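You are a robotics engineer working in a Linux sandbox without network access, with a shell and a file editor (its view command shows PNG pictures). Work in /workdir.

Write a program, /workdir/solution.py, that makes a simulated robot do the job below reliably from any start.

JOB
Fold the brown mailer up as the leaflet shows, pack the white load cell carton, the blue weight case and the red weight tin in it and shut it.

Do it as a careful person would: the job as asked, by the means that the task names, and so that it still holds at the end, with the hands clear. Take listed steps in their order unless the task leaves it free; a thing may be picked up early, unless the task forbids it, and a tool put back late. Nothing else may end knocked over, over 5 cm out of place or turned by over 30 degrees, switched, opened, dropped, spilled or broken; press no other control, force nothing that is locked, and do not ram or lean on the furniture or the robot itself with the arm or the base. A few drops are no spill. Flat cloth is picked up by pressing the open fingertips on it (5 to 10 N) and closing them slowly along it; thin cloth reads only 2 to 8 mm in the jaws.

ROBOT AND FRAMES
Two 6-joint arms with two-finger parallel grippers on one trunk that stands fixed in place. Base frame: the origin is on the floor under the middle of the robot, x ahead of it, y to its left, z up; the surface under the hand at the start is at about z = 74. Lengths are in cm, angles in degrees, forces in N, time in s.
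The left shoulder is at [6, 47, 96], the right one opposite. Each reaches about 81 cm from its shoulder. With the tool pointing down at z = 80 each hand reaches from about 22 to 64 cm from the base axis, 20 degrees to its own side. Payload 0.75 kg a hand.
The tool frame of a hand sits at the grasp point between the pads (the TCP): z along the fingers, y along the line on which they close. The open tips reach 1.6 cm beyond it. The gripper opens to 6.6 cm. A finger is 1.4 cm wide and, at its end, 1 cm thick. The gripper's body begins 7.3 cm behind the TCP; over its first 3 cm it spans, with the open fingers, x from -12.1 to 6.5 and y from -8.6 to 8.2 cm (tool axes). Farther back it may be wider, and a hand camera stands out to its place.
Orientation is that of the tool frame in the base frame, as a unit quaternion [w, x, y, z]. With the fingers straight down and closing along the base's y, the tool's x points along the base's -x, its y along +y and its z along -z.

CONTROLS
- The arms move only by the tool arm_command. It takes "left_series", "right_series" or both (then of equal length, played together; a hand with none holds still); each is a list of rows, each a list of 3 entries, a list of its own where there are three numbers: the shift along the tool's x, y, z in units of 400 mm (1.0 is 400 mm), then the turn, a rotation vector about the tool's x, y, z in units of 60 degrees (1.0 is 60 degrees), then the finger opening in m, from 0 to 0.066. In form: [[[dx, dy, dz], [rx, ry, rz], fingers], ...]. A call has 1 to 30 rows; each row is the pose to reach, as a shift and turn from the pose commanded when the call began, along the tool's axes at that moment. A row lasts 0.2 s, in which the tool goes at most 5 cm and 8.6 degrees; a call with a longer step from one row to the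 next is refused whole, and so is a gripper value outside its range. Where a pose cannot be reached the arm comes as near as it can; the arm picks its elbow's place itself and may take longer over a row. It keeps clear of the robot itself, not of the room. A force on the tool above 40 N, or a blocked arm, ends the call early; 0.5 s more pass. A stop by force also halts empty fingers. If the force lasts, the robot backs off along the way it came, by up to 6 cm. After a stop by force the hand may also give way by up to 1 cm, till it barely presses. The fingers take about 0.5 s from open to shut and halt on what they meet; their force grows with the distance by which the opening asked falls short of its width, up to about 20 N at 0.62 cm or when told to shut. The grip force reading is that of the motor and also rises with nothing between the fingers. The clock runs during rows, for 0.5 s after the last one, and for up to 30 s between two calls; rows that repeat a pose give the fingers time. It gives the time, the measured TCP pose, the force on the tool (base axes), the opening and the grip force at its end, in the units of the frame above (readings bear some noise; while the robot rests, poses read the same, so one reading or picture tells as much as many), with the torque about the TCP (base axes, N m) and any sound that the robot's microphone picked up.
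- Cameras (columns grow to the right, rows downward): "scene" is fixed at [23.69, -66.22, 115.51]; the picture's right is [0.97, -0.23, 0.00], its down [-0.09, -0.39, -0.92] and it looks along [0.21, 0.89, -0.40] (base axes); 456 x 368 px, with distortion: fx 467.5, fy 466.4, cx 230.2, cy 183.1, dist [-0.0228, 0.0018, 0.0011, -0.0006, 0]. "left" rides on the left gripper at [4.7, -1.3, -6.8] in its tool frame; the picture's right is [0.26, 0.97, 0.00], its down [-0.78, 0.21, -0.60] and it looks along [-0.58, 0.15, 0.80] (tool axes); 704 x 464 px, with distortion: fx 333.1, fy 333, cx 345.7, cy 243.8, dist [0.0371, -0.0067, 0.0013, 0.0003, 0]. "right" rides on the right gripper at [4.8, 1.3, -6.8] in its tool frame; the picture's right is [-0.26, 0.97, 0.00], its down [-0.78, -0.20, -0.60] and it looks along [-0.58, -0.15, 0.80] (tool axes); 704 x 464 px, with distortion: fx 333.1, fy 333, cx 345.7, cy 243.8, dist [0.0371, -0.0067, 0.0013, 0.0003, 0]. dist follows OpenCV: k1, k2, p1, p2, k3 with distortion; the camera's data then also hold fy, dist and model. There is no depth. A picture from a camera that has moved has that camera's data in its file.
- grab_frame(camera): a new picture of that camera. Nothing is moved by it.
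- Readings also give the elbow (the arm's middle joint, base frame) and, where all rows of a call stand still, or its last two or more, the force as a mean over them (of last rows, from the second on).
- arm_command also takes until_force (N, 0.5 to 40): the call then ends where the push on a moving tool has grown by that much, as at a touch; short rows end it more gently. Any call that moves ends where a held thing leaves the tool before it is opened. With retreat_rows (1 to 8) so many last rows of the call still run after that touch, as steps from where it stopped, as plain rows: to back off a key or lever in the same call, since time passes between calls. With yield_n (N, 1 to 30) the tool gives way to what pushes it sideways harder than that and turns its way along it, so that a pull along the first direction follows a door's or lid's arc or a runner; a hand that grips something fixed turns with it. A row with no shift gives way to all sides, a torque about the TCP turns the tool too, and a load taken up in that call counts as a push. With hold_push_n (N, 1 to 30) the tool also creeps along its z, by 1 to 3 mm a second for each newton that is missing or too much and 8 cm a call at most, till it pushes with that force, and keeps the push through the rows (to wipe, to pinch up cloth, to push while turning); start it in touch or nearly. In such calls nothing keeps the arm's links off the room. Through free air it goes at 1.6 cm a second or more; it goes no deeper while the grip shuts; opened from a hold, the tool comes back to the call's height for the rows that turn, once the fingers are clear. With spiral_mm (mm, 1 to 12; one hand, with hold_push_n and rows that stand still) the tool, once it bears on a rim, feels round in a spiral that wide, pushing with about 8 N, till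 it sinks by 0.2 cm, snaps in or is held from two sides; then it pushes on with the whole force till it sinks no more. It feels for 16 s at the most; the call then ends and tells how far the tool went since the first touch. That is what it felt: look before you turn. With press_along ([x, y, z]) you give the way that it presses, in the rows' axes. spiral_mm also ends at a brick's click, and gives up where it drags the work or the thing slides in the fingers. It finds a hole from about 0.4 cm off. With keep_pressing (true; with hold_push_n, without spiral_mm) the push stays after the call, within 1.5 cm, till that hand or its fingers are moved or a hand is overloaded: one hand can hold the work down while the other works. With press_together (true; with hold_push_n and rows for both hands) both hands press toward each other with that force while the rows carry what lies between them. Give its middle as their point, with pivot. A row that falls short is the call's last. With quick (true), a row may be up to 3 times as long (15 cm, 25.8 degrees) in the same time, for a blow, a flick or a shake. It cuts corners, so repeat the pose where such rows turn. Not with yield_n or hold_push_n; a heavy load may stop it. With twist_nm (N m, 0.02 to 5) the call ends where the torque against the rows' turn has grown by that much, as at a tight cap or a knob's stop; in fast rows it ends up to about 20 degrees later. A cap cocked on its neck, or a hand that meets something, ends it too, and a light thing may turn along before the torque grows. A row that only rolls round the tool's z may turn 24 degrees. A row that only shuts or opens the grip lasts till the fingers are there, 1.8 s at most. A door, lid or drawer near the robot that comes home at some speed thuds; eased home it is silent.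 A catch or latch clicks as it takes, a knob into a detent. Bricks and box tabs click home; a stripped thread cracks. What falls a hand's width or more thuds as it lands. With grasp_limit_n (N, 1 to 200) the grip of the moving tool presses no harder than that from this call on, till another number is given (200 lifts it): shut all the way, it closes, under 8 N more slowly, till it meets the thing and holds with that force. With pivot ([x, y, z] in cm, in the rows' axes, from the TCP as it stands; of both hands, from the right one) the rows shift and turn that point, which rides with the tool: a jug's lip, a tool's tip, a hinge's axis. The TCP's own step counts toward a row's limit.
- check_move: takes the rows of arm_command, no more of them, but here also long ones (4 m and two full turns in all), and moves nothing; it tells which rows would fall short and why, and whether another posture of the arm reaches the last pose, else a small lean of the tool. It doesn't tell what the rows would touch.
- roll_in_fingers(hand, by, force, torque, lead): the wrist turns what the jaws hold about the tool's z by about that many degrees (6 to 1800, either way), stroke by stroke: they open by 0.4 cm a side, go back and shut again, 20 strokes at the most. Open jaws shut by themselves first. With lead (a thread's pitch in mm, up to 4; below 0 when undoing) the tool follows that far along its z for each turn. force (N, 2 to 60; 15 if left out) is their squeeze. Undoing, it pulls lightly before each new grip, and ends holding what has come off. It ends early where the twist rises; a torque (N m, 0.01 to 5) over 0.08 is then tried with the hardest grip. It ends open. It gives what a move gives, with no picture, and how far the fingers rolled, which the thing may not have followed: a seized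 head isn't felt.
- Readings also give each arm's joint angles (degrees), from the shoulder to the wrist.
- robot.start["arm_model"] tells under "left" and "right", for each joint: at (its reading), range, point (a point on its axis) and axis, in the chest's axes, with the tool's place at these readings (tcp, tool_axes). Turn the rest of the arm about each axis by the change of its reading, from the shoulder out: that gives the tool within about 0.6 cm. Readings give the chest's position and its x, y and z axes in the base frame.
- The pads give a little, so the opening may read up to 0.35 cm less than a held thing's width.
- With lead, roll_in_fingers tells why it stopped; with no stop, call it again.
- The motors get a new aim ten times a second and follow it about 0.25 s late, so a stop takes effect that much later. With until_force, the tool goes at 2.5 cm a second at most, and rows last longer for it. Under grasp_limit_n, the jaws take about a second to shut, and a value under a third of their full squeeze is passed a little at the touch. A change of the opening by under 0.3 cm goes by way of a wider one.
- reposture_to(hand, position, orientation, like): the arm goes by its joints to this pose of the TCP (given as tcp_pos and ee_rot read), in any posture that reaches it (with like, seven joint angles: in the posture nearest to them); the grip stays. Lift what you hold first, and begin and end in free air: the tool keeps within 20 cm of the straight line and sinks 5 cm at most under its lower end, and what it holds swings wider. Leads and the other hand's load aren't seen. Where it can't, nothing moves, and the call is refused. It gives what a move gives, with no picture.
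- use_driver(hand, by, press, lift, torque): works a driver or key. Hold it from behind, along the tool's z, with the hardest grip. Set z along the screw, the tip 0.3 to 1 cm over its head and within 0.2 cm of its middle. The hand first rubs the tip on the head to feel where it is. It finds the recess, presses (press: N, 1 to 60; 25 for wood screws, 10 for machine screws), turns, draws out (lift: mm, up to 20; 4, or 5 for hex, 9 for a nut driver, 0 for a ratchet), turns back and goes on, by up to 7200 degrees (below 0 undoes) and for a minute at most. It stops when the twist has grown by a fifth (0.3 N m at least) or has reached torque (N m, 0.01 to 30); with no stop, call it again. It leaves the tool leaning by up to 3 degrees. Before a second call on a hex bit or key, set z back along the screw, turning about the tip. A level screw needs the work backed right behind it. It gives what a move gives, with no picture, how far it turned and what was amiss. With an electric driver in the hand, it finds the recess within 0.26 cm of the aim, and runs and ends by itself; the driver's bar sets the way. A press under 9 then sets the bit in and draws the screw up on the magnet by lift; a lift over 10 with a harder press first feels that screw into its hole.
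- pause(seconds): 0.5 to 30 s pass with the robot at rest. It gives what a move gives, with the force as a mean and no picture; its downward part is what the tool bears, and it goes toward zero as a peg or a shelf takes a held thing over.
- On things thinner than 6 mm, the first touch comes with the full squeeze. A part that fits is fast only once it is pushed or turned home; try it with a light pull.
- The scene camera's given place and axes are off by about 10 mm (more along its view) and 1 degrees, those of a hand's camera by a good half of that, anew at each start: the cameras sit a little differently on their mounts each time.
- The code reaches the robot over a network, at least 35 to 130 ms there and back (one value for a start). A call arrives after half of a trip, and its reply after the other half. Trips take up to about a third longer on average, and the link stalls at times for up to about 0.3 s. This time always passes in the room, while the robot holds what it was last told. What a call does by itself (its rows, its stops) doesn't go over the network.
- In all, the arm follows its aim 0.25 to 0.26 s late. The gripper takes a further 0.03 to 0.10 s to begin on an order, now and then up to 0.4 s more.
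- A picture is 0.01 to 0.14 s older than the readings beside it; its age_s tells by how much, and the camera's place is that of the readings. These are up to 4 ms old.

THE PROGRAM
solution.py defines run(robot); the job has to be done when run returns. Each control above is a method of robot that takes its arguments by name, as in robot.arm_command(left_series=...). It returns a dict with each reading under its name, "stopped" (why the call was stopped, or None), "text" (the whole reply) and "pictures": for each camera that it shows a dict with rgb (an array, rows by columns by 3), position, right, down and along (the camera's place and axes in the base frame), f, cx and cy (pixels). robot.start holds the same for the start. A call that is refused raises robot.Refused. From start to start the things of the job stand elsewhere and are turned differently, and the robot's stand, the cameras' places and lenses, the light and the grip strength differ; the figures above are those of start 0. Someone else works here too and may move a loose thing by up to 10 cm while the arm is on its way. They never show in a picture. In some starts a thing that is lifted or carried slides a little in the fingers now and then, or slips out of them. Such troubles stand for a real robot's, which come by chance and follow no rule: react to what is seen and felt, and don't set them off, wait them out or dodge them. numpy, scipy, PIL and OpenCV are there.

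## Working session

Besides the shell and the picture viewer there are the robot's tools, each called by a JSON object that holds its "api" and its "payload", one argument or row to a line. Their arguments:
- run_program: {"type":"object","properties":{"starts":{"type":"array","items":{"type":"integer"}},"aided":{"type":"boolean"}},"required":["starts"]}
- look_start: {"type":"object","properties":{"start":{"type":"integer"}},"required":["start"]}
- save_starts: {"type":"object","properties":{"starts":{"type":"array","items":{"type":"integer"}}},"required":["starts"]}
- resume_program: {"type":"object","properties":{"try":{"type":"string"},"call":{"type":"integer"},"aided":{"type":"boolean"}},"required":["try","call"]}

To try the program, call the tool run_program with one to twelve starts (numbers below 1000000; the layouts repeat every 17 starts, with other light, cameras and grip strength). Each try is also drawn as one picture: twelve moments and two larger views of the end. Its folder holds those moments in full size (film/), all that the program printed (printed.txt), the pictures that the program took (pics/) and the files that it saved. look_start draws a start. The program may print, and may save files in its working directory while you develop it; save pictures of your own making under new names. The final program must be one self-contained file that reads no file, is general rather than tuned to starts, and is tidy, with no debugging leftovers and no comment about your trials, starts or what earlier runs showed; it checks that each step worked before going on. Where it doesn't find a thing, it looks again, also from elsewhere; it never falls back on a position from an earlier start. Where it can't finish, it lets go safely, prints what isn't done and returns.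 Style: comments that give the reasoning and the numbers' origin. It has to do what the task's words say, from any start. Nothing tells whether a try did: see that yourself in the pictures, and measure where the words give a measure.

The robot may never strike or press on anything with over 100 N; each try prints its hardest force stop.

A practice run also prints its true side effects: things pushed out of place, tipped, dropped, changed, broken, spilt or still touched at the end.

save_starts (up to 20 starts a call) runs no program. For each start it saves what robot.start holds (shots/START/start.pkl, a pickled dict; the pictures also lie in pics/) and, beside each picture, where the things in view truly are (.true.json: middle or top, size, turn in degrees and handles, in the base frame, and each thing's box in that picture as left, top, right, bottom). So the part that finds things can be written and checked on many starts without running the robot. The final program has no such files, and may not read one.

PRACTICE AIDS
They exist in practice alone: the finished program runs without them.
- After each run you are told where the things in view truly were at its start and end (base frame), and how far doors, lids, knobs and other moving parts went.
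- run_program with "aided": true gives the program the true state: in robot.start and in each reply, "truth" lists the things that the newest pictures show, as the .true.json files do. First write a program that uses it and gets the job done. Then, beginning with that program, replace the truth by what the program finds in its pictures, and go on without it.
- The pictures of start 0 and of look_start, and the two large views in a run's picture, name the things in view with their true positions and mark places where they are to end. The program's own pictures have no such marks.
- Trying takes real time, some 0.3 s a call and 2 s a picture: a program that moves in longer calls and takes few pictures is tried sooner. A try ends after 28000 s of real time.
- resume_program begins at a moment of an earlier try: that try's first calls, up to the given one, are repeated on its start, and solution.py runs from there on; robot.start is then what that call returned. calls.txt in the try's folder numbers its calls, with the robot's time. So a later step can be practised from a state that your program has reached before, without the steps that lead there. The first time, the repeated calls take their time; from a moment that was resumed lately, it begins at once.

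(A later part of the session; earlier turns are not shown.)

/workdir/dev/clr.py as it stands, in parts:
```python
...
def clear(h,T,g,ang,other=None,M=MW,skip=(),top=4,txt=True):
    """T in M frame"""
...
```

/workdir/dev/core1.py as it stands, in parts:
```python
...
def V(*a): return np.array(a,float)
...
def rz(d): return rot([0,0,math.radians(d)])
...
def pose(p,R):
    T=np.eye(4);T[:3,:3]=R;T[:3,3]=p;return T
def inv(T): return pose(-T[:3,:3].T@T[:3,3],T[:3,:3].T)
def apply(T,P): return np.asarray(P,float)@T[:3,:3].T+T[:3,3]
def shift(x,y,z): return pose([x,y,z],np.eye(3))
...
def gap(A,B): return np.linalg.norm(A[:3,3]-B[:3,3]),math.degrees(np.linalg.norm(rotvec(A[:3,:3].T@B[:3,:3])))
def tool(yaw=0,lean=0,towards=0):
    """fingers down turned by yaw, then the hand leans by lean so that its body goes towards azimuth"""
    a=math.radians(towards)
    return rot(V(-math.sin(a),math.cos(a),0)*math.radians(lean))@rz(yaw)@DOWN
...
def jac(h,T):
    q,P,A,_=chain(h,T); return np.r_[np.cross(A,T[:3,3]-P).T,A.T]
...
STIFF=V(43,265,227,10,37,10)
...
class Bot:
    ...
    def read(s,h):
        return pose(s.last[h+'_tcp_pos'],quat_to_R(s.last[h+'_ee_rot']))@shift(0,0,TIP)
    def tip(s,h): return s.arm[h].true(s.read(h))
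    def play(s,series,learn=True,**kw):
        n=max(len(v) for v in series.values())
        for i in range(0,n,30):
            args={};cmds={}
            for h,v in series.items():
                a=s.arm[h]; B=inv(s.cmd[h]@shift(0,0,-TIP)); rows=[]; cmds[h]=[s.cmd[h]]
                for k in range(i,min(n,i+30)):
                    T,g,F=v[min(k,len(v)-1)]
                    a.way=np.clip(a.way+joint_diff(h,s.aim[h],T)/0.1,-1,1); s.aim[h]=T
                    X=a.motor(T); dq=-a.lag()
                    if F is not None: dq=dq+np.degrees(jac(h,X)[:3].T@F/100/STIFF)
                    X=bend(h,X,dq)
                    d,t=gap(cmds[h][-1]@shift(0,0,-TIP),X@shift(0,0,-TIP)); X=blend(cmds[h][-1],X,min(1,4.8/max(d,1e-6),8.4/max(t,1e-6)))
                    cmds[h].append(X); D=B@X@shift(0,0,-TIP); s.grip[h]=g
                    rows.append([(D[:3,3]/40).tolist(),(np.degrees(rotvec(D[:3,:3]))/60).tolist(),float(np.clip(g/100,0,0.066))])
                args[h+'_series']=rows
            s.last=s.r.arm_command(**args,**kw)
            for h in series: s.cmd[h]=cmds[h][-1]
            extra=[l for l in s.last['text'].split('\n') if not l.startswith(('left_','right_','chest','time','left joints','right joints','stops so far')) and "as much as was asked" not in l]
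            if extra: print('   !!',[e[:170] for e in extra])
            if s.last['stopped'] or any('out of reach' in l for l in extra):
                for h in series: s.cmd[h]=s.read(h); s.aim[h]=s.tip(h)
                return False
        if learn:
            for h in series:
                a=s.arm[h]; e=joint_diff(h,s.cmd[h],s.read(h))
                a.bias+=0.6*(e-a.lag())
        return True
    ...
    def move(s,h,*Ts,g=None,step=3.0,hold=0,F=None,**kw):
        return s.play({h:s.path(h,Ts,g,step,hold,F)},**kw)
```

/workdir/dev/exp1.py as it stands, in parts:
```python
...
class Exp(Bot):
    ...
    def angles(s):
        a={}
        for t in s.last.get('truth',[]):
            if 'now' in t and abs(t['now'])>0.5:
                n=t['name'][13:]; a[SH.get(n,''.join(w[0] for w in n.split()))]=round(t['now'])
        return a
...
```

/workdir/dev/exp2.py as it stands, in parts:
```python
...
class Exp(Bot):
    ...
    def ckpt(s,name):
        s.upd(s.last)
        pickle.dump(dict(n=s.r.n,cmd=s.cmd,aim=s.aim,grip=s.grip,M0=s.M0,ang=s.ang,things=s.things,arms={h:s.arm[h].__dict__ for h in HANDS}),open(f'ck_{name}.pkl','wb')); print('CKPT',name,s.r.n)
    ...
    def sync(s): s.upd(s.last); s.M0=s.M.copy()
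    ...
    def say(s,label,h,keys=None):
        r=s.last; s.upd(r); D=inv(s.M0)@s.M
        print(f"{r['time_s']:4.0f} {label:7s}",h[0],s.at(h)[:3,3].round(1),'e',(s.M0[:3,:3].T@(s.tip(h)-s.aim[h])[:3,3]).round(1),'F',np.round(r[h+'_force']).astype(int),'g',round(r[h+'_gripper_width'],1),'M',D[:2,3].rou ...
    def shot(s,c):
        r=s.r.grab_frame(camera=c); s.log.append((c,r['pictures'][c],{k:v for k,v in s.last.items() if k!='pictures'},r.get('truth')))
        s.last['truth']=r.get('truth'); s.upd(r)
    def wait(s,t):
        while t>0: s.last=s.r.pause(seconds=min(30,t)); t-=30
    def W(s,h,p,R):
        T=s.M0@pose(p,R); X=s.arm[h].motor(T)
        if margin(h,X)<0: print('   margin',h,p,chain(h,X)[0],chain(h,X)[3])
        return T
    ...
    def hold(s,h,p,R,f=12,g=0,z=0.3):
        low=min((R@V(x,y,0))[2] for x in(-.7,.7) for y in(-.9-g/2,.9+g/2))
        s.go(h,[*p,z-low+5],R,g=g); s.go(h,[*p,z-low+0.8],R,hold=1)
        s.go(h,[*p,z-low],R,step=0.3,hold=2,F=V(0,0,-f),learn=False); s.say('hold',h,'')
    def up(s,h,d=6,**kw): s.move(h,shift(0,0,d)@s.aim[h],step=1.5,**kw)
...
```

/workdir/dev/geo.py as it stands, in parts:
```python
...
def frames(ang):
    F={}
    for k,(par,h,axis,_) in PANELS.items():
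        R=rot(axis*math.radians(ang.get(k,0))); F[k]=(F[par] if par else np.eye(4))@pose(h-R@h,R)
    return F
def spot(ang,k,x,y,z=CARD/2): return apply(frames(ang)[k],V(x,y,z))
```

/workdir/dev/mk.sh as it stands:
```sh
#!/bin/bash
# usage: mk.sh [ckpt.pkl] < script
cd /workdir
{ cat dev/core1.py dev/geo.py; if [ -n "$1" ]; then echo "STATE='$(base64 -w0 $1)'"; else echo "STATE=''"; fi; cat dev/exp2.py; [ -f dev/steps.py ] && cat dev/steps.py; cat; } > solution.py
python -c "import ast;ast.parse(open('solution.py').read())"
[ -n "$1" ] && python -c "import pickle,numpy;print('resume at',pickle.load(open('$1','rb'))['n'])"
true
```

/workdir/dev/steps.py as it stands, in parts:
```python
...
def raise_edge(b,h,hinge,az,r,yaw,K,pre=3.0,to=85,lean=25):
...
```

View /workdir/start0/pics/000_left.png

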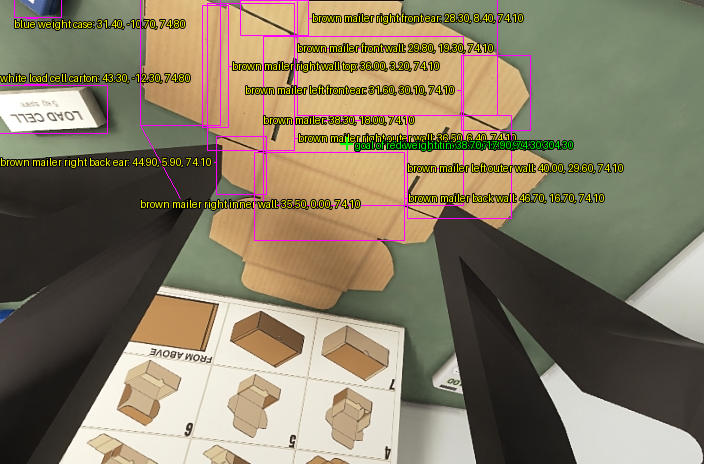

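```bash
cd /workdir
cat > /tmp/a.py <<E
exec(open('dev/clr.py').read())
def nat(lean,towards,spin=0): return tool(towards+180+spin,lean,towards)
for p in [(13.5,-5),(13,-6),(-3,-10.2),(-3,-6)]:
  for l,t in [(30,-115),(40,-130),(35,-130),(35,-100),(25,-130),(40,-90)]:
    print(p,l,t,clear('right',pose([*p,.8],nat(l,t)),0,{}))
E
python /tmp/a.py; cat dev/t8.py
dev/mk.sh runs/015_start4/ck_held.pkl <<E
def run(robot):
    b=Exp(robot); h='left'; K='Lwing lid back tuck'
    b.up('right',4); b.hold('right',(13.2,-5.5),nat(35,-130),f=12); b.shot('left'); b.sync()
    P=raise_edge(b,h,(18.1,7.7),90,4.85,0,K,to=100)
    b.move(h,P(3,4,25),P(7,5,25),step=1); b.say('free',h,K); b.shot('left')
    b.ckpt('wing')
E
```

```text
(13.5, -5) 30 -115 reach   11 q [ 46.  59.  56.  16.  37. -29.] cam/Rbear 4.6 cam/Router 4.8 cam/table 4.9 cam/Rtop 5.2
(13.5, -5) 40 -130 reach    7 q [49. 54. 71.  3. 15. -4.] cam/Rbear 2.8 cam/Router 2.8 cam/table 3.1 cam/Rtop 3.5
(13.5, -5) 35 -130 reach   14 q [49. 56. 65.  2. 24. -3.] cam/Rbear 3.8 cam/Router 3.8 cam/table 4.1 cam/Rtop 4.4
(13.5, -5) 35 -100 reach   10 q [ 42.  60.  55.  33.  40. -59.] cam/Rbear 3.9 cam/table 4.1 cam/Router 5.2 cam/Rwing 5.2
(13.5, -5) 25 -130 reach    9 q [49. 61. 50.  1. 44. -2.] cam/Rbear 5.5 cam/Router 5.5 cam/table 5.8 cam/base 5.9
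(13.5, -5) 40 -90 reach    7 q [ 40.  63.  52.  44.  46. -77.] cam/table 3.1 cam/Rbear 3.8 cam/Rwing 4.1 rail/Rbear 5.3
(13, -6) 30 -115 reach   13 q [ 46.  57.  61.  17.  35. -31.] cam/Rbear 4.7 cam/Router 4.7 cam/Rtop 4.9 cam/table 4.9
(13, -6) 40 -130 reach    5 q [48. 53. 75.  5. 13. -6.] cam/Router 2.8 cam/Rbear 2.9 cam/Rtop 3.0 cam/table 3.1
(13, -6) 35 -130 reach   14 q [48. 54. 69.  2. 22. -4.] cam/Router 3.8 cam/Rbear 3.8 cam/Rtop 3.9 cam/table 4.1
(13, -6) 35 -100 reach   12 q [ 42.  58.  60.  35.  38. -61.] cam/table 4.1 cam/Rbear 4.3 cam/Router 5.0 cam/Rinner 5.2
(13, -6) 25 -130 reach   12 q [49. 58. 56.  1. 41. -2.] cam/Rbear 5.5 cam/Router 5.5 cam/table 5.8 cam/Rtop 5.8
(13, -6) 40 -90 reach    9 q [ 39.  61.  57.  46.  44. -80.] cam/table 3.1 cam/Rbear 4.2 cam/Rwing 4.8 rail/Router 5.3
(-3, -10.2) 30 -115 reach    2 q [ 57.  36. 104.  22.  10. -28.] cam/kit 3.2 rail/stand 4.4 cam/Rinner 4.6 rail/kit 4.7
(-3, -10.2) 40 -130 reach    2 q [  62.   36.  111. -131.   10.  141.] rail/kit 2.7 rail/stand 2.7 cam/kit 3.0 cam/table 3.1
(-3, -10.2) 35 -130 reach   -1 q [ 62.  36. 108. -77.   7.  86.] rail/stand 3.1 rail/kit 3.4 cam/kit 3.4 cam/table 4.1
(-3, -10.2) 35 -100 reach    8 q [ 53.  37. 106.  71.  16. -93.] cam/kit 2.0 cam/Rinner 3.8 cam/table 4.1 wrist/kit 5.0
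(-3, -10.2) 25 -130 reach   11 q [ 61.  37. 100. -14.  19.  23.] rail/stand 4.4 rail/kit 4.6 cam/kit 4.9 cam/table 5.8
(-3, -10.2) 40 -90 reach   17 q [  49.   39.  105.   82.   25. -115.] cam/kit 1.7 cam/Rinner 2.8 cam/table 3.1 wrist/kit 4.2
(-3, -6) 30 -115 reach    7 q [ 60.  41.  95.   9.  15. -13.] rail/stand 4.4 cam/Rinner 4.6 cam/Rfear 4.7 cam/Rtop 4.7
(-3, -6) 40 -130 reach    1 q [ 65.  40. 102. -97.   9. 108.] rail/stand 2.7 cam/Rfear 2.9 cam/table 3.1 cam/Router 3.7
(-3, -6) 35 -130 reach    3 q [ 64.  40.  98. -48.  11.  60.] rail/stand 3.1 cam/Rfear 3.8 cam/table 4.1 cam/Router 4.4
(-3, -6) 35 -100 reach    9 q [ 56.  41.  97.  55.  17. -74.] cam/Rinner 3.8 cam/Rtop 3.8 cam/Router 4.0 cam/table 4.1
(-3, -6) 25 -130 reach   17 q [ 63.  42.  89. -13.  25.  24.] rail/stand 4.4 cam/Rfear 5.5 cam/Router 5.7 cam/table 5.8
(-3, -6) 40 -90 reach   16 q [  52.   43.   97.   74.   24. -103.] cam/Rinner 2.8 cam/Rtop 3.1 cam/table 3.1 cam/Router 3.4
exec(open('dev/clr.py').read())
def nat(lean,towards,spin=0): return tool(towards+180+spin,lean,towards)
H=pose([-2,-2,.8],nat(40,-115))
for flip in (0,180):
  for psi in (0,20):
    G=pose([17.8,10.2,.15],rz(-psi)@tool(flip,90,90))
    print('flip',flip,'psi',psi)
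    for bk,l in((0,0),(30,-15),(60,-30),(100,-50),(150,-75)):
        ang=dict(back=bk,lid=l,Lwing=48); T=frames(ang)['Lwing']@G
        print('  ',bk,T[:3,3],clear('left',T,0.3,ang,(H,0),skip=[('tip','Lwing'),('finger','Lwing')],top=3))
print(clear('right',H,0,dict(back=150,lid=-75,Lwing=48),skip=[('tip','base')]))
resume at 17
```

{"api": "resume_program", "payload": {
  "try": "runs/015_start4",
  "call": 17,
  "aided": true
}}

```text
start 4: the program ran to its end; ended at 52 s after 17 calls; force stops 0; side effects: order box lid is still touched; picture: runs/021_start4/film.png
truly, at the start (base frame, cm): brown mailer middle [34.8, 8.3, 74.1], turned -77.0 degrees; white load cell carton middle [52.6, -9.3, 74.8], turned 161.0 degrees; brown mailer inside top [35.2, 8.4, 74.3], turned -77.0 degrees; blue weight case middle [61.7, -8.8, 74.8], turned 97.0 degrees; red weight tin middle [54.4, -17.0, 74.8], turned -71.0 degrees; brown mailer left back ear middle [40.5, 20.9, 74.1], turned to 0.0 degrees (shut 90.0, open 0.0); brown mailer left outer wall middle [32.1, 19.8, 74.1], turned to -0.0 degrees (shut 90.0, open 0.0); brown mailer left wall top middle [31.4, 22.9, 74.1], turned to 0.0 degrees (shut 90.0, open 0.0); brown mailer back wall middle [43.1, 10.3, 74.1], turned to -0.0 degrees (shut 90.0, open 0.0); brown mailer left inner wall middle [30.6, 26.0, 74.1], turned to 0.0 degrees (shut 90.0, open 0.0); brown mailer left lid wing middle [49.1, 21.8, 74.1], turned to 0.0 degrees (shut 90.0, open 0.0); blue spacer middle [36.5, -29.0, 74.6], turned -86.0 degrees; brown mailer left front ear middle [24.1, 17.1, 74.1], turned to -0.0 degrees (shut 90.0, open 0.0); thumb nut middle [44.0, -29.0, 74.7], turned 0.0 degrees; brown mailer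 lid middle [51.3, 12.2, 74.1], turned to -0.0 degrees (shut 90.0, open 0.0); brown mailer right inner wall middle [38.9, -9.4, 74.1], turned to 0.0 degrees (shut 90.0, open 0.0)
truly, at the end (base frame, cm): brown mailer middle [36.9, 8.9, 74.2], turned -87.0 degrees; white load cell carton middle [52.6, -9.3, 74.8], turned 161.0 degrees; brown mailer inside top [37.3, 8.9, 74.3], turned -87.0 degrees; blue weight case middle [61.7, -8.8, 74.8], turned 97.0 degrees; red weight tin middle [54.4, -17.0, 74.8], turned -71.0 degrees; brown mailer right lid wing middle [54.5, 0.1, 74.2], turned to 0.4 degrees (shut 90.0, open 0.0); brown mailer right back ear middle [45.9, -1.5, 74.2], turned to 0.2 degrees (shut 90.0, open 0.0); brown mailer back wall middle [45.4, 9.4, 74.1], turned to -0.1 degrees (shut 90.0, open 0.0); brown mailer lid middle [53.8, 9.9, 74.1], turned to 0.1 degrees (shut 90.0, open 0.0); brown mailer left lid wing middle [53.3, 19.4, 75.4], turned to 34.8 degrees (shut 90.0, open 0.0); brown mailer left back ear middle [44.6, 20.4, 74.2], turned to 0.1 degrees (shut 90.0, open 0.0); brown mailer right outer wall middle [37.6, -2.8, 74.2], turned to 0.0 degrees (shut 90.0, open 0.0); brown mailer tuck flap middle [61.8, 10.4, 74.2], turned to 0.0 degrees (shut 90.0, open 0.0); brown mailer right wall top middle [37.8, -6.0, 74.2], turned to -0.0 degrees (shut 90.0, open 0.0); brown mailer left inner wall middle [35.8, 27.1, 74.2], turned to 0.0 degrees (shut 90.0, open 0.0); brown mailer left wall top middle [36.0, 23.9, 74.2], turned to -0.0 degrees (shut 90.0, open 0.0)
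truly, parts that move: brown mailer left back ear turns from 90 (shut) to 0 (open) degrees: 0 at the start, 0 to 0.1 on the way, 0.1 at the end; brown mailer left outer wall turns from 90 (shut) to 0 (open) degrees: -0 at the start, -0 to 0.1 on the way, 0.1 at the end; brown mailer left wall top turns from 90 (shut) to 0 (open) degrees: 0 at the start, 0 to 0 on the way, -0 at the end; brown mailer back wall turns from 90 (shut) to 0 (open) degrees: -0 at the start, -0.1 to -0 on the way, -0.1 at the end; brown mailer left inner wall turns from 90 (shut) to 0 (open) degrees: 0 at the start, 0 to 0 on the way, 0 at the end; brown mailer left lid wing turns from 90 (shut) to 0 (open) degrees: 0 at the start, 0 to 73.5 on the way, 34.8 at the end; brown mailer left front ear turns from 90 (shut) to 0 (open) degrees: -0 at the start, -0 to -0 on the way, 0 at the end; brown mailer lid turns from 90 (shut) to 0 (open) degrees: -0 at the start, -0 to 0.1 on the way, 0.1 at the end
  33 hold    r [13.1 -5.7  0.8] e [-0.1 -0.2  0.1] F [-6 -6 18] g 0.0 M [-0.1 -0.2] 0 0 
  37 down    l [18.1 14.3  0.1] e [ 0.  -0.   0.1] F [-2  2 12] g 0.0 M [0. 0.] 0 0 back=-0 Lwing=0 lid=0 tuck=0
  39 in      l [18.  13.2  0.1] e [-0.1 -0.1  0.1] F [-11  12   9] g 0.0 M [0. 0.] 0 0 back=-0 Lwing=-0 lid=0 tuck=0
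  40 arc 15  l [18.  13.1  0.6] e [-0.1 -0.  -0.6] F [ 0  6 -4] g 0.0 M [0. 0.] 0 0 back=-0 Lwing=6 lid=0 tuck=0
  42 arc 30  l [18.2 12.8  1.7] e [ 0.1  0.2 -0.5] F [10  2 -4] g 0.0 M [0.1 0.1] 0 0 back=-0 Lwing=21 lid=0 tuck=0
  44 arc 45  l [18.3 12.3  2.6] e [ 0.2  0.5 -0.4] F [ 6  2 -2] g 0.0 M [0.2 0.2] 0 0 back=-0 Lwing=34 lid=0 tuck=0
  46 arc 60  l [18.7 11.7  3. ] e [ 0.6  1.2 -0.2] F [1 5 4] g 0.0 M [0.4 0.5] -2 0 back=-0 Lwing=41 lid=0 tuck=0
  48 arc 85  l [19.  10.   2.8] e [ 0.9  1.2 -0.2] F [-6  5  2] g 0.0 M [0.8 0.9] -5 0 back=-0 Lwing=57 lid=0 tuck=0
  50 arc 100 l [18.6  8.7  2.9] e [ 0.5  0.8 -0.2] F [-8  7  2] g 0.0 M [0.8 0.9] -5 0 back=-0 Lwing=74 lid=0 tuck=0
  52 free    l [18.  15.2  4.4] e [-0.1 -0.2 -0.2] F [ 7 -2 -5] g 0.0 M [0.8 0.9] -5 0 back=-0 Lwing=35 lid=0 tuck=0
CKPT wing 34
```

```bash
cd /workdir
cat > /tmp/a.py <<E
exec(open('dev/clr.py').read())
def nat(lean,towards,spin=0): return tool(towards+180+spin,lean,towards)
ang=dict(back=150,lid=-70,Lwing=45)
for p in [(-3,-3),(-3,0),(-3.5,-6)]:
  for yaw,l,t in [(90,20,180),(90,15,180),(75,20,-160),(60,22,-150),(30,20,-160),(110,20,180),(90,25,-160)]:
    print(p,yaw,l,t,clear('right',pose([*p,.6],tool(yaw,l,t)),0,ang,skip=[('tip','base'),('finger','base')],top=3))
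H=pose([-3,-3,.6],tool(90,20,180))
for flip in (0,180):
  for psi in (-20,0,20,35):
    G=pose([17.8,10.2,.15],rz(-psi)@tool(flip,90,90))
    print('flip',flip,'psi',psi)
    for bk,l in((0,0),(60,-20),(100,-40),(150,-70)):
        ang=dict(back=bk,lid=l,Lwing=48); T=frames(ang)['Lwing']@G
        print('  ',bk,clear('left',T,0.3,ang,(H,0),skip=[('tip','Lwing'),('finger','Lwing')],top=2))
E
python /tmp/a.py
```

```text
(-3, -3) 90 20 180 reach   13 q [ 69.  57.  58. -22.  60. -11.] rail/lid 0.6 rail/tuck 1.8 rail/Rwing 1.9
(-3, -3) 90 15 180 reach   12 q [ 68.  58.  55. -16.  62. -16.] rail/lid -0.1 rail/tuck 0.8 rail/Rwing 1.8
(-3, -3) 75 20 -160 reach   18 q [ 68.  52.  68. -20.  48.   5.] rail/lid -0.1 rail/Rwing 0.8 rail/tuck 1.2
(-3, -3) 60 22 -150 reach   20 q [ 67.  50.  73. -20.  41.  21.] rail/lid -0.1 rail/Rwing 0.6 rail/tuck 1.3
(-3, -3) 30 20 -160 reach   18 q [ 68.  52.  68. -20.  48.  50.] d405/tuck -0.1 d405/lid -0.1 rail/Rwing 1.4
(-3, -3) 110 20 180 reach   13 q [ 69.  57.  58. -22.  60. -31.] rail/lid 0.1 rail/tuck 1.3 finger/lid 2.9
(-3, -3) 90 25 -160 reach   19 q [ 69.  51.  72. -28.  44.  -3.] rail/lid 1.1 rail/Rwing 1.2 rail/tuck 2.4
(-3, 0) 90 20 180 reach    5 q [ 70.  65.  42. -20.  68. -13.] rail/lid 0.6 rail/tuck 1.8 d405/Lwing 2.9
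(-3, 0) 90 15 180 reach    4 q [ 69.  66.  37. -15.  71. -17.] rail/lid -0.1 rail/tuck 0.8 d405/Lwing 2.0
(-3, 0) 75 20 -160 reach   12 q [ 69.  58.  55. -18.  55.   3.] rail/lid -0.1 rail/tuck 1.2 d405/Lwing 1.9
(-3, 0) 60 22 -150 reach   15 q [ 69.  55.  62. -19.  47.  19.] rail/lid -0.1 rail/tuck 1.3 rail/Rwing 1.8
(-3, 0) 30 20 -160 reach   12 q [ 69.  58.  55. -18.  55.  48.] d405/tuck -0.1 d405/lid -0.1 rail/lid 1.4
(-3, 0) 110 20 180 reach    5 q [ 70.  65.  42. -20.  68. -33.] rail/lid 0.1 rail/tuck 1.3 finger/lid 2.9
(-3, 0) 90 25 -160 reach   14 q [ 70.  56.  60. -25.  50.  -5.] rail/lid 1.1 rail/tuck 2.4 rail/stand 3.0
(-3.5, -6) 90 20 180 reach   19 q [ 69.  51.  71. -23.  54.  -8.] rail/Rwing 1.1 rail/lid 1.1 rail/tuck 2.3
(-3.5, -6) 90 15 180 reach   19 q [ 67.  51.  68. -17.  56. -14.] rail/lid 0.1 rail/Rwing 0.1 rail/tuck 1.3
(-3.5, -6) 75 20 -160 reach   23 q [ 67.  47.  79. -22.  43.   7.] rail/lid 0.4 rail/Rwing 0.7 rail/tuck 1.6
(-3.5, -6) 60 22 -150 reach   25 q [ 67.  45.  83. -22.  36.  23.] rail/Rwing 0.4 rail/lid 1.6 d405/tuck 2.4
(-3.5, -6) 30 20 -160 reach   23 q [ 67.  47.  79. -22.  43.  52.] d405/tuck -0.1 d405/lid 0.2 rail/Rwing 1.9
(-3.5, -6) 110 20 180 reach   19 q [ 69.  51.  71. -23.  54. -28.] rail/lid 0.6 rail/Rwing 1.8 rail/tuck 1.8
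(-3.5, -6) 90 25 -160 reach   24 q [ 69.  46.  82. -30.  39.   0.] rail/Rwing 1.6 rail/lid 1.7 rail/stand 2.5
flip 0 psi -20
   0 reach   19 q [-22.  42.  99. -88.  27.  49.] rail/table 2.1 cam/Lbear 4.7
   60 reach    8 q [ -31.   29.  128. -167.   50.  142.] tip/lid 2.1 finger/lid 3.4
   100 reach   -5 q [-39.  35. 139. 180.  81. 160.] rail/hand 0.3 tip/lid 2.1
   150 reach    4 q [-49.  55. 112. 170. 115. 171.] wrist/stand 0.0 wrist/table 0.5
flip 0 psi 0
   0 reach   20 q [-18.  50.  79. -55.  51.  18.] rail/table 3.2 rail/Lwing 6.1
   60 reach   20 q [ -25.   24.  120. -121.   28.  103.] tip/lid 2.4 finger/lid 3.9
   100 reach   10 q [ -34.   20.  138. -165.   47.  153.] rail/hand 1.2 tip/lid 2.4
   150 reach   -0 q [-47.  37. 139. 175.  87. 173.] wrist/stand 0.3 rail/hand 1.1
flip 0 psi 20
   0 reach    4 q [-16.  66.  47. -45.  82.   4.] rail/table 2.1 d405/table 4.9
   60 reach   28 q [-23.  26. 104. -59.  36.  44.] tip/lid 2.1 finger/lid 3.4
   100 reach   12 q [ -31.   13.  128. -115.   20.  107.] tip/lid 2.1 finger/lid 3.4
   150 reach   -4 q [ -44.   19.  147. -179.   48.  172.] rail/hand 0.6 finger/hand 2.0
flip 0 psi 35
   0 reach  -27 q [-16.  85.  11. -47. 109.  -8.] rail/table 0.8 d405/table 2.0
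   60 reach   38 q [-22.  32.  89. -40.  55.  26.] tip/lid 2.0 finger/lid 3.0
   100 reach   19 q [-30.  15. 117. -52.  27.  45.] tip/lid 2.0 finger/lid 3.0
   150 reach    6 q [ -43.   11.  140. -169.   19.  164.] rail/hand 0.9 tip/lid 2.0
flip 180 psi -20
   0 reach   19 q [ -22.   42.   99.  -88.   27. -131.] rail/table 2.1 d405/Ltop 4.6
   60 reach    8 q [ -31.   29.  128. -167.   50.  -38.] tip/lid 2.1 d405/Ltop 3.3
   100 reach   -5 q [-39.  35. 139. 180.  81. -20.] rail/hand 0.3 d405/Ltop 1.0
   150 reach    5 q [-49.  55. 112. 170. 115.  -9.] d405/table -5.1 wrist/stand 0.0
flip 180 psi 0
   0 reach   13 q [ -18.   50.   79.  -55.   51. -162.] rail/table 3.2 rail/Lwing 6.1
   60 reach   20 q [ -25.   24.  120. -121.   28.  -77.] tip/lid 2.4 finger/lid 3.9
   100 reach   10 q [ -34.   20.  138. -165.   47.  -27.] rail/hand 1.2 tip/lid 2.4
   150 reach   -0 q [-47.  37. 139. 175.  87.  -7.] d405/table -0.6 wrist/stand 0.3
flip 180 psi 20
   0 reach   -1 q [ -16.   66.   47.  -45.   82. -176.] rail/table 2.1 cam/table 4.8
   60 reach   28 q [ -23.   26.  104.  -59.   36. -136.] tip/lid 2.1 finger/lid 3.4
   100 reach   12 q [ -31.   13.  128. -115.   20.  -73.] tip/lid 2.1 finger/lid 3.4
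   150 reach   -4 q [ -44.   19.  147. -179.   48.   -8.] rail/hand 0.6 finger/hand 2.0
flip 180 psi 35
   0 reach  -27 q [-16.  85.  11. -47. 109. 172.] rail/table 0.8 cam/table 2.9
   60 reach   21 q [ -22.   32.   89.  -40.   55. -154.] tip/lid 2.0 finger/lid 3.0
   100 reach   19 q [ -30.   15.  117.  -52.   27. -135.] tip/lid 2.0 finger/lid 3.0
   150 reach    6 q [ -43.   11.  140. -169.   19.  -16.] rail/hand 0.9 tip/lid 2.0
```

```bash
cd /workdir; python - <<E
import pickle
s=pickle.load(open('shots/4/start.pkl','rb')); print([ (j['range']) for j in s['arm_model']['left']['joints']] if 'joints' in s['arm_model']['left'] else s['arm_model']['left'])
E
cat > /tmp/a.py <<E
exec(open('dev/clr.py').read())
H=pose([-3.5,-5,.6],tool(90,25,-165))
for flip in (0,):
  for psi in (0,12):
    G=pose([17.8,10.2,.15],rz(-psi)@tool(flip,90,90))
    print('flip',flip,'psi',psi)
    for bk,l,w in((0,0,48),(20,-5,35),(40,-12,20),(60,-20,10),(100,-40,0),(125,-55,0),(150,-70,0),(150,-70,20),(150,-70,-15)):
        ang=dict(back=bk,lid=l,Lwing=w); T=frames(ang)['Lwing']@G
        print('  ',bk,w,clear('left',T,0.3,ang,(H,0),skip=[('tip','Lwing'),('finger','Lwing'),('tip','lid'),('finger','lid')],top=2))
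E
python /tmp/a.py
```

```text
{'at': [42.46, 14.63, 0.0, 80.62, -0.03, 85.59, 42.26], 'range': [[-175.0, 175.0], [-104.0, 70.0], [0.0, 0.0], [2.0, 178.0], [-175.0, 175.0], [-105.0, 126.0], [-175.0, 175.0]], 'point': [[6.0, 47.0, -4.8], [6.0, 47.0, 0.0], [6.0, 47.0, 0.0], [15.84, 37.99, 27.52], [30.53, 24.55, 25.69], [37.88, 17.82, 24.78], [37.77, 17.93, 14.3]], 'axis': [[0.0, 0.0, -1.0], [0.6751, 0.7377, 0.0], [0.0, 0.0, 0.0], [0.6751, 0.7377, 0.0], [-0.7346, 0.6723, 0.0916], [0.6752, 0.7377, 0.0006], [0.0105, -0.0104, 0.9999]], 'slides': [False, False, False, False, False, False, False], 'tcp': [37.68, 18.03, 4.8], 'tool_axes': [[-0.9999, 0.0028, 0.0097], [0.0029, 0.9999, 0.0104], [-0.0097, 0.0104, -0.9999]]}
flip 0 psi 0
   0 48 reach   20 q [-18.  50.  79. -55.  51.  18.] rail/table 3.2 rail/Lwing 6.1
   20 35 reach   26 q [-15.  44.  94. -82.  50.  55.] rail/table 3.0 tip/tuck 4.7
   40 20 reach   24 q [-12.  46. 100. -97.  63.  83.] rail/table 2.4 tip/tuck 4.7
   60 10 reach   23 q [ -11.   47.  102. -101.   75.  100.] rail/table 3.0 tip/tuck 4.7
   100 0 reach   24 q [ -11.   46.  109. -100.   85.  125.] cam/Linner 4.4 cam/table 4.5
   125 0 reach   25 q [ -12.   45.  116. -101.   86.  141.] cam/Linner 3.6 cam/table 3.9
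   150 0 reach   18 q [ -13.   46.  121. -102.   87.  157.] cam/Linner 2.1 cam/table 2.4
   150 20 reach    6 q [ -20.   41.  137. -130.   85.  169.] cam/Linner 2.8 cam/table 3.1
   150 -15 reach   18 q [-12.  52. 106. -88.  93. 148.] cam/Linner 1.7 cam/table 1.8
flip 0 psi 12
   0 48 reach   12 q [-17.  58.  62. -47.  69.   9.] rail/table 2.6 rail/Lwing 5.7
   20 35 reach   21 q [-14.  49.  81. -65.  61.  40.] rail/table 3.7 tip/tuck 4.6
   40 20 reach   23 q [-11.  47.  89. -80.  67.  68.] rail/table 3.4 tip/tuck 4.6
   60 10 reach   24 q [-10.  46.  94. -86.  74.  87.] rail/table 4.3 tip/tuck 4.6
   100 0 reach   28 q [-11.  42. 105. -88.  79. 116.] tip/tuck 4.6 finger/tuck 5.2
   125 0 reach   32 q [-12.  38. 115. -92.  76. 132.] tip/tuck 4.6 finger/tuck 5.2
   150 0 reach   26 q [-13.  38. 122. -96.  75. 149.] cam/Linner 4.0 cam/table 4.3
   150 20 reach   14 q [ -20.   31.  138. -125.   68.  161.] tip/tuck 4.6 cam/Linner 4.8
   150 -15 reach   25 q [-12.  45. 107. -82.  84. 142.] cam/Linner 3.6 cam/table 3.8
```

```bash
cd /workdir; cat >> dev/steps.py <<E
def carry(b,h,keys,G,panel,K,g=0,per=5,stops=None):
    "keys: list of dicts of hinge angles"
    for A,B in zip(keys,keys[1:]):
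        n=int(max(abs(B[k]-A[k]) for k in A)/per)+1
        b.play({h:[(b.M0@frames({k:A[k]+(B[k]-A[k])*i/n for k in A})[panel]@G,g,None) for i in range(1,n+1)]},learn=False); b.say('carry',h,K)
E
dev/mk.sh runs/021_start4/ck_wing.pkl <<E
def run(robot):
    b=Exp(robot); h='left'; K='Lwing lid back tuck'
    b.up('right',5); b.sync(); b.hold('right',(-3.5,-5),tool(90,25,-165),f=16); b.shot('left'); b.sync()
    G=pose([18,9.6,.15],rz(-10)@tool(0,90,90)); W=lambda w,d,o=0: b.M0@frames(dict(Lwing=w))['Lwing']@shift(0,0,o)@G@shift(0,0,-d)
    b.move(h,shift(0,0,4)@W(48,5,-1),g=1.6); b.move(h,W(48,4,-1),hold=1); b.shot('left'); b.move(h,W(48,2,-1),W(48,0),step=0.7,hold=1); b.say('in',h,K)
    b.move(h,b.aim[h],g=0,hold=4,learn=False); b.say('shut',h,K); b.ckpt('pinch')
    keys=[dict(back=a,lid=l,Lwing=w) for a,l,w in((0,0,48),(20,-5,35),(40,-12,20),(60,-20,10),(100,-40,0),(125,-55,0),(150,-70,0))]
    carry(b,h,keys,G,'Lwing',K); b.shot('left'); b.shot('scene'); b.wait(20); b.say('held',h,K); b.ckpt('over')
    carry(b,h,[keys[-1],dict(back=90,lid=-40,Lwing=5)],G,'Lwing',K)
    b.move(h,b.aim[h],g=3,hold=3); b.move(h,b.aim[h]@shift(0,0,-6),step=1); b.shot('scene'); b.say('free',h,K); b.wait(30); b.shot('scene'); b.say('free',h,K); b.ckpt('back')
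E
```

```text
resume at 34
```

{"api": "resume_program", "payload": {
  "try": "runs/021_start4",
  "call": 34,
  "aided": true
}}

```text
start 4: the program ran to its end; ended at 135 s after 25 calls; force stops 0; side effects: order box is still touched; picture: runs/022_start4/film.png
truly, at the start (base frame, cm): brown mailer middle [34.8, 8.3, 74.1], turned -77.0 degrees; white load cell carton middle [52.6, -9.3, 74.8], turned 161.0 degrees; brown mailer inside top [35.2, 8.4, 74.3], turned -77.0 degrees; blue weight case middle [61.7, -8.8, 74.8], turned 97.0 degrees; red weight tin middle [54.4, -17.0, 74.8], turned -71.0 degrees; brown mailer left back ear middle [40.5, 20.9, 74.1], turned to 0.0 degrees (shut 90.0, open 0.0); brown mailer left outer wall middle [32.1, 19.8, 74.1], turned to -0.0 degrees (shut 90.0, open 0.0); brown mailer left wall top middle [31.4, 22.9, 74.1], turned to 0.0 degrees (shut 90.0, open 0.0); brown mailer back wall middle [43.1, 10.3, 74.1], turned to -0.0 degrees (shut 90.0, open 0.0); brown mailer left inner wall middle [30.6, 26.0, 74.1], turned to 0.0 degrees (shut 90.0, open 0.0); brown mailer left lid wing middle [49.1, 21.8, 74.1], turned to 0.0 degrees (shut 90.0, open 0.0); blue spacer middle [36.5, -29.0, 74.6], turned -86.0 degrees; brown mailer left front ear middle [24.1, 17.1, 74.1], turned to -0.0 degrees (shut 90.0, open 0.0); thumb nut middle [44.0, -29.0, 74.7], turned 0.0 degrees; brown mailer lid middle [51.3, 12.2, 74.1], turned to -0.0 degrees (shut 90.0, open 0.0); brown mailer right inner wall middle [38.9, -9.4, 74.1], turned to 0.0 degrees (shut 90.0, open 0.0)
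truly, at the end (base frame, cm): brown mailer middle [36.3, 9.3, 74.1], turned -83.0 degrees; white load cell carton middle [52.6, -9.3, 74.8], turned 161.0 degrees; brown mailer inside top [36.7, 9.4, 74.3], turned -83.0 degrees; blue weight case middle [61.7, -8.8, 74.8], turned 97.0 degrees; red weight tin middle [54.4, -17.0, 74.8], turned -71.0 degrees; brown mailer right front ear middle [29.2, -2.6, 74.3], turned to 1.3 degrees (shut 90.0, open 0.0); brown mailer front wall middle [27.8, 8.3, 74.2], turned to 1.2 degrees (shut 90.0, open 0.0); brown mailer left lid wing middle [47.7, 20.5, 83.2], turned to 17.5 degrees (shut 90.0, open 0.0); brown mailer right outer wall middle [37.7, -2.3, 74.2], turned to 0.9 degrees (shut 90.0, open 0.0); brown mailer right wall top middle [38.1, -5.6, 74.2], turned to 0.0 degrees (shut 90.0, open 0.0); brown mailer left back ear middle [42.4, 21.1, 76.2], turned to 0.1 degrees (shut 90.0, open 0.0); brown mailer right back ear middle [45.0, -0.7, 76.2], turned to 0.5 degrees (shut 90.0, open 0.0); brown mailer right inner wall middle [38.5, -8.7, 74.3], turned to 0.0 degrees (shut 90.0, open 0.0); brown mailer back wall middle [43.8, 10.2, 76.3], turned to 48.7 degrees (shut 90.0, open 0.0); brown mailer lid middle [49.3, 10.9, 82.7], turned to 0.9 degrees (shut 90.0, open 0.0); brown mailer left wall top middle [34.5, 24.2, 74.2], turned to -0.3 degrees (shut 90.0, open 0.0)
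truly, parts that move: brown mailer left back ear turns from 90 (shut) to 0 (open) degrees: 0 at the start, 0 to 0.1 on the way, 0.1 at the end; brown mailer left outer wall turns from 90 (shut) to 0 (open) degrees: -0 at the start, -0 to 0.6 on the way, 0.6 at the end; brown mailer left wall top turns from 90 (shut) to 0 (open) degrees: 0 at the start, -0.3 to 0 on the way, -0.3 at the end; brown mailer back wall turns from 90 (shut) to 0 (open) degrees: -0 at the start, -0.1 to 92.8 on the way, 48.7 at the end; brown mailer left inner wall turns from 90 (shut) to 0 (open) degrees: 0 at the start, 0 to 0 on the way, 0 at the end; brown mailer left lid wing turns from 90 (shut) to 0 (open) degrees: 0 at the start, -2.8 to 73.6 on the way, 17.5 at the end; brown mailer left front ear turns from 90 (shut) to 0 (open) degrees: -0 at the start, -0 to -0 on the way, 0 at the end; brown mailer lid turns from 90 (shut) to 0 (open) degrees: -0 at the start, -12.3 to 5.1 on the way, 0.9 at the end
  58 hold    r [-4.1 -5.4  0.5] e [-0.6 -0.4 -0.3] F [-3 -9 25] g 0.0 M [0. 0.] 0 0 
  64 in      l [18.3  9.1  1.7] e [0.3 0.1 0.2] F [-7  2  4] g 1.6 M [0. 0.] 0 0 back=-0 Lwing=39 lid=0 tuck=0
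  65 shut    l [18.3  8.9  1.8] e [ 0.3 -0.   0.2] F [0 3 5] g 0.2 M [ 0.1 -0. ] 0 0 back=-0 Lwing=48 lid=0 tuck=0
CKPT pinch 44
  67 carry   l [17.6  9.5  4.6] e [ 0.4  0.2 -0.3] F [10 -3 -7] g 0.2 M [0.  0.1] 1 2 back=9 Lwing=35 lid=2 tuck=0
  68 carry   l [16.3 10.   7.5] e [ 0.8  0.5 -0. ] F [ 8  0 -4] g 0.2 M [-0.2  0.1] 2 7 back=15 Lwing=20 lid=5 tuck=0
  70 carry   l [14.6 10.4  9.9] e [1.2 0.8 0.3] F [10  0 -6] g 0.2 M [-0.3  0.2] 2 9 back=27 Lwing=10 lid=4 tuck=0
  73 carry   l [ 9.9 10.8 12.1] e [1.9 1.2 0.6] F [10  3 -6] g 0.2 M [-0.6  0.4] 4 4 back=62 Lwing=-1 lid=-4 tuck=0
  74 carry   l [ 6.9 11.  12. ] e [2.3 1.4 1. ] F [10  6  0] g 0.2 M [-0.9  0.6] 6 0 back=80 Lwing=-3 lid=-7 tuck=0
  76 carry   l [ 5.  10.8 12.3] e [3.2 1.2 2.8] F [ 6  8 31] g 0.2 M [-0.9  0.6] 6 0 back=89 Lwing=-2 lid=-6 tuck=0
  97 held    l [ 4.7 10.7 12.3] e [2.9 1.1 2.8] F [ 3 10 32] g 0.2 M [-0.9  0.5] 6 0 back=93 Lwing=-2 lid=-10 tuck=0
CKPT over 53
 101 carry   l [10.9 10.4 11.2] e [1.1 0.8 0.2] F [-2  4  1] g 0.2 M [-0.6  0.4] 4 2 back=66 Lwing=2 lid=-12 tuck=0
 104 free    l [ 9.8 15.2 12.3] e [-0.2 -0.2  0.1] F [ 5 -1 -5] g 3.0 M [-0.5  0.4] 4 0 back=49 Lwing=18 lid=1 tuck~0
 135 free    l [ 9.7 15.3 12.7] e [-0.3 -0.2  0.5] F [ 2  1 -2] g 3.0 M [-0.5  0.4] 4 0 back=49 Lwing=18 lid=1 tuck~0
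CKPT back 59
```

```bash
cd /workdir; dev/mk.sh runs/022_start4/ck_over.pkl <<E
def run(robot):
    b=Exp(robot); h='left'; K='Lwing lid back'
    G=pose([18,9.6,.15],rz(-10)@tool(0,90,90)); A=dict(back=125,lid=-25,Lwing=0); B=dict(back=55,lid=-5,Lwing=5)
    b.move(h,b.M0@frames(A)['Lwing']@G,step=1,learn=False); b.shot('scene'); b.say('A',h,K)
    for i in range(3):
        carry(b,h,[A,B,A],G,'Lwing',K)
    b.wait(10); b.say('held',h,K)
    carry(b,h,[A,dict(back=80,lid=-5,Lwing=5)],G,'Lwing',K)
    b.move(h,b.aim[h],g=3,hold=3); b.move(h,b.aim[h]@shift(0,0,-6),step=1); b.shot('scene'); b.say('free',h,K); b.wait(30); b.shot('scene'); b.say('free',h,K); b.ckpt('back')
E
```

```text
resume at 53
```

{"api": "resume_program", "payload": {
  "try": "runs/022_start4",
  "call": 53,
  "aided": true
}}

```text
start 4: the program ran to its end; ended at 169 s after 15 calls; force stops 0; side effects: order box is still touched; picture: runs/023_start4/film.png
truly, at the start (base frame, cm): brown mailer middle [34.8, 8.3, 74.1], turned -77.0 degrees; white load cell carton middle [52.6, -9.3, 74.8], turned 161.0 degrees; brown mailer inside top [35.2, 8.4, 74.3], turned -77.0 degrees; blue weight case middle [61.7, -8.8, 74.8], turned 97.0 degrees; red weight tin middle [54.4, -17.0, 74.8], turned -71.0 degrees; brown mailer left back ear middle [40.5, 20.9, 74.1], turned to 0.0 degrees (shut 90.0, open 0.0); brown mailer left outer wall middle [32.1, 19.8, 74.1], turned to -0.0 degrees (shut 90.0, open 0.0); brown mailer left wall top middle [31.4, 22.9, 74.1], turned to 0.0 degrees (shut 90.0, open 0.0); brown mailer back wall middle [43.1, 10.3, 74.1], turned to -0.0 degrees (shut 90.0, open 0.0); brown mailer left inner wall middle [30.6, 26.0, 74.1], turned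 to 0.0 degrees (shut 90.0, open 0.0); brown mailer left lid wing middle [49.1, 21.8, 74.1], turned to 0.0 degrees (shut 90.0, open 0.0); blue spacer middle [36.5, -29.0, 74.6], turned -86.0 degrees; brown mailer left front ear middle [24.1, 17.1, 74.1], turned to -0.0 degrees (shut 90.0, open 0.0); thumb nut middle [44.0, -29.0, 74.7], turned 0.0 degrees; brown mailer lid middle [51.3, 12.2, 74.1], turned to -0.0 degrees (shut 90.0, open 0.0); brown mailer right inner wall middle [38.9, -9.4, 74.1], turned to 0.0 degrees (shut 90.0, open 0.0)
truly, at the end (base frame, cm): brown mailer middle [36.6, 9.2, 74.1], turned -86.0 degrees; white load cell carton middle [52.6, -9.3, 74.8], turned 161.0 degrees; brown mailer inside top [37.0, 9.2, 74.3], turned -86.0 degrees; blue weight case middle [61.7, -8.8, 74.8], turned 97.0 degrees; red weight tin middle [54.4, -17.0, 74.8], turned -71.0 degrees; brown mailer right front ear middle [29.1, -2.4, 74.3], turned to 1.3 degrees (shut 90.0, open 0.0); brown mailer front wall middle [28.1, 8.5, 74.2], turned to 1.2 degrees (shut 90.0, open 0.0); brown mailer right outer wall middle [37.5, -2.6, 74.2], turned to 0.9 degrees (shut 90.0, open 0.0); brown mailer left lid wing middle [47.2, 19.7, 84.0], turned to 17.2 degrees (shut 90.0, open 0.0); brown mailer right wall top middle [37.8, -5.8, 74.2], turned to 0.0 degrees (shut 90.0, open 0.0); brown mailer left back ear middle [43.0, 20.6, 76.5], turned to 0.1 degrees (shut 90.0, open 0.0); brown mailer right back ear middle [44.6, -1.3, 76.5], turned to 0.2 degrees (shut 90.0, open 0.0); brown mailer back wall middle [43.9, 9.7, 76.6], turned to 56.6 degrees (shut 90.0, open 0.0); brown mailer right inner wall middle [38.0, -9.0, 74.3], turned to 0.0 degrees (shut 90.0, open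 0.0); brown mailer left inner wall middle [35.3, 27.3, 74.2], turned to -0.1 degrees (shut 90.0, open 0.0); brown mailer left wall top middle [35.5, 24.1, 74.2], turned to -0.1 degrees (shut 90.0, open 0.0)
truly, parts that move: brown mailer left back ear turns from 90 (shut) to 0 (open) degrees: 0 at the start, 0 to 0.1 on the way, 0.1 at the end; brown mailer left outer wall turns from 90 (shut) to 0 (open) degrees: -0 at the start, -0 to 0.5 on the way, 0.5 at the end; brown mailer left wall top turns from 90 (shut) to 0 (open) degrees: 0 at the start, -0.1 to 0 on the way, -0.1 at the end; brown mailer back wall turns from 90 (shut) to 0 (open) degrees: -0 at the start, -0.1 to 105.9 on the way, 56.6 at the end; brown mailer left inner wall turns from 90 (shut) to 0 (open) degrees: 0 at the start, -0.1 to 0 on the way, -0.1 at the end; brown mailer left lid wing turns from 90 (shut) to 0 (open) degrees: 0 at the start, -2.6 to 47.9 on the way, 17.2 at the end; brown mailer left front ear turns from 90 (shut) to 0 (open) degrees: -0 at the start, -0 to -0 on the way, 0 at the end; brown mailer lid turns from 90 (shut) to 0 (open) degrees: -0 at the start, -9.7 to 5 on the way, -0.5 at the end
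  99 A       l [ 2.6 10.4 12.2] e [1.4 0.8 0.9] F [4 5 0] g 0.2 M [-0.8  0.4] 5 0 back=96 Lwing=-3 lid=4
 102 carry   l [13.3  9.6 10.2] e [0.2 0.  0.2] F [-5  1  1] g 0.2 M [0.  0.1] 1 1 back=54 Lwing=4 lid=-4
 106 carry   l [ 2.4  9.9 12. ] e [1.2 0.3 0.6] F [6 2 0] g 0.2 M [-0.3  0.2] 2 0 back=106 Lwing=-0 lid=-4
 110 carry   l [13.3  9.7 10.1] e [0.2 0.1 0.1] F [-4  0  2] g 0.2 M [0.  0.1] 0 0 back=54 Lwing=5 lid=-4
 114 carry   l [ 2.5 10.  12. ] e [1.3 0.4 0.6] F [ 6  0 -2] g 0.2 M [-0.3  0.3] 2 0 back=105 Lwing=-0 lid=-3
 117 carry   l [13.2  9.6 10.2] e [0.2 0.1 0.2] F [-5 -1  2] g 0.2 M [0.  0.1] 0 1 back=55 Lwing=4 lid=-5
 121 carry   l [ 2.4 10.  12. ] e [1.2 0.4 0.6] F [ 6  1 -1] g 0.2 M [-0.3  0.3] 2 0 back=105 Lwing=-0 lid=-3
 132 held    l [ 2.3 10.  12. ] e [1.1 0.4 0.6] F [ 4  3 -2] g 0.2 M [-0.4  0.3] 3 0 back=106 Lwing=-0 lid=-3
 134 carry   l [ 8.5  9.8 12.4] e [0.3 0.2 0.1] F [-4  1  1] g 0.2 M [-0.2  0.2] 1 1 back=77 Lwing=4 lid=-3
 138 free    l [ 8.  15.1 13.5] e [ 0.1 -0.3  0.2] F [ 5 -1 -6] g 3.0 M [-0.2  0.2] 1 0 back=57 Lwing=17 lid~-3
 168 free    l [ 7.8 15.2 13.8] e [-0.1 -0.3  0.5] F [ 1 -2 -2] g 3.0 M [-0.2  0.3] 1 0 back=57 Lwing=17 lid~-3
CKPT back 68
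```

```bash
cd /workdir
python - <<E
s=open('dev/core1.py').read()
s=s.replace("if F is not None: dq=dq+np.degrees(jac(h,X)[:3].T@F/100/STIFF)","if F is not None: dq=dq+np.degrees((jac(h,X)[:len(F)].T@F)/100/STIFF)")
open('dev/core1.py','w').write(s)
E
cat >> dev/steps.py <<E
def swing(b,h,Tof,H,axis,Pof,angles,width,g=None,K=None,set0=0,fmax=14,every=3,extra=None,press=0):
    "Tof(a): tip pose, Pof(a): contact point, both in M; hinge point H, axis"
    g=b.grip[h] if g is None else g; Rm=b.M0[:3,:3]; more=0; a0=angles[0]
    def row(a):
        T=b.M0@Tof(a); P=Pof(a); t=np.cross(axis,P-H); r=np.linalg.norm(t); t=Rm@t/r; P=apply(b.M0,P)
        el=np.clip(a-set0,0,10.5+0.445*(a-10.5)); f=np.clip(0.025*width*el/r+more,-2,fmax); F=t*f+V(0,0,-press)
        return T,g,np.r_[F,np.cross(P-T[:3,3],F)],P,t,r,f
    for i,a1 in enumerate(angles[1:]):
        n=max(2,int(abs(a1-a0)/4+.99),int(gap(Tof(a0),Tof(a1))[0]/0.8+.99))
        b.play({h:[row(a)[:3] for a in np.linspace(a0,a1,n+1)[1:]]},learn=False); a0=a1
        T,_,_,P,t,r,f=row(a1); lag=(P-apply(b.tip(h)@inv(T),P))@t; more+=1.5*lag
        if K and (i%every==every-1 or i==len(angles)-2): b.say(f'{a1:.0f} f{f:.1f} lag{lag:.1f}',h,K)
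E
dev/mk.sh runs/022_start4/ck_pinch.pkl <<E
def run(robot):
    b=Exp(robot); h='left'; K='Lwing lid back'
    G=pose([18,9.6,.15],rz(-10)@tool(0,90,90))
    A=np.array([(0,0,48),(20,0,35),(40,0,20),(60,0,10),(100,-5,0),(115,-15,0),(130,-33,0),(150,-62,0)])
    ang=lambda a:dict(back=a,lid=np.interp(a,A[:,0],A[:,1]),Lwing=np.interp(a,A[:,0],A[:,2]))
    Tof=lambda a: frames(ang(a))['Lwing']@G; Pof=lambda a: spot(ang(a),'back',11.42,5)
    swing(b,h,Tof,V(5.65,0,.15),V(0,-1,0),Pof,list(range(0,151,10))+[150,150],17,K=K,every=2)
    b.shot('left'); b.shot('scene'); b.wait(20); b.say('held',h,K); b.ckpt('over')
    b.move(h,*[b.M0@Tof(a) for a in (140,130,120,110)],b.M0@frames(dict(back=88,lid=-22,Lwing=5))['Lwing']@G,step=1)
    b.move(h,b.aim[h],g=3,hold=3); b.move(h,b.aim[h]@shift(0,0,-6),step=1); b.shot('scene'); b.say('free',h,K); b.ckpt('back')
E
```

```text
resume at 44
```

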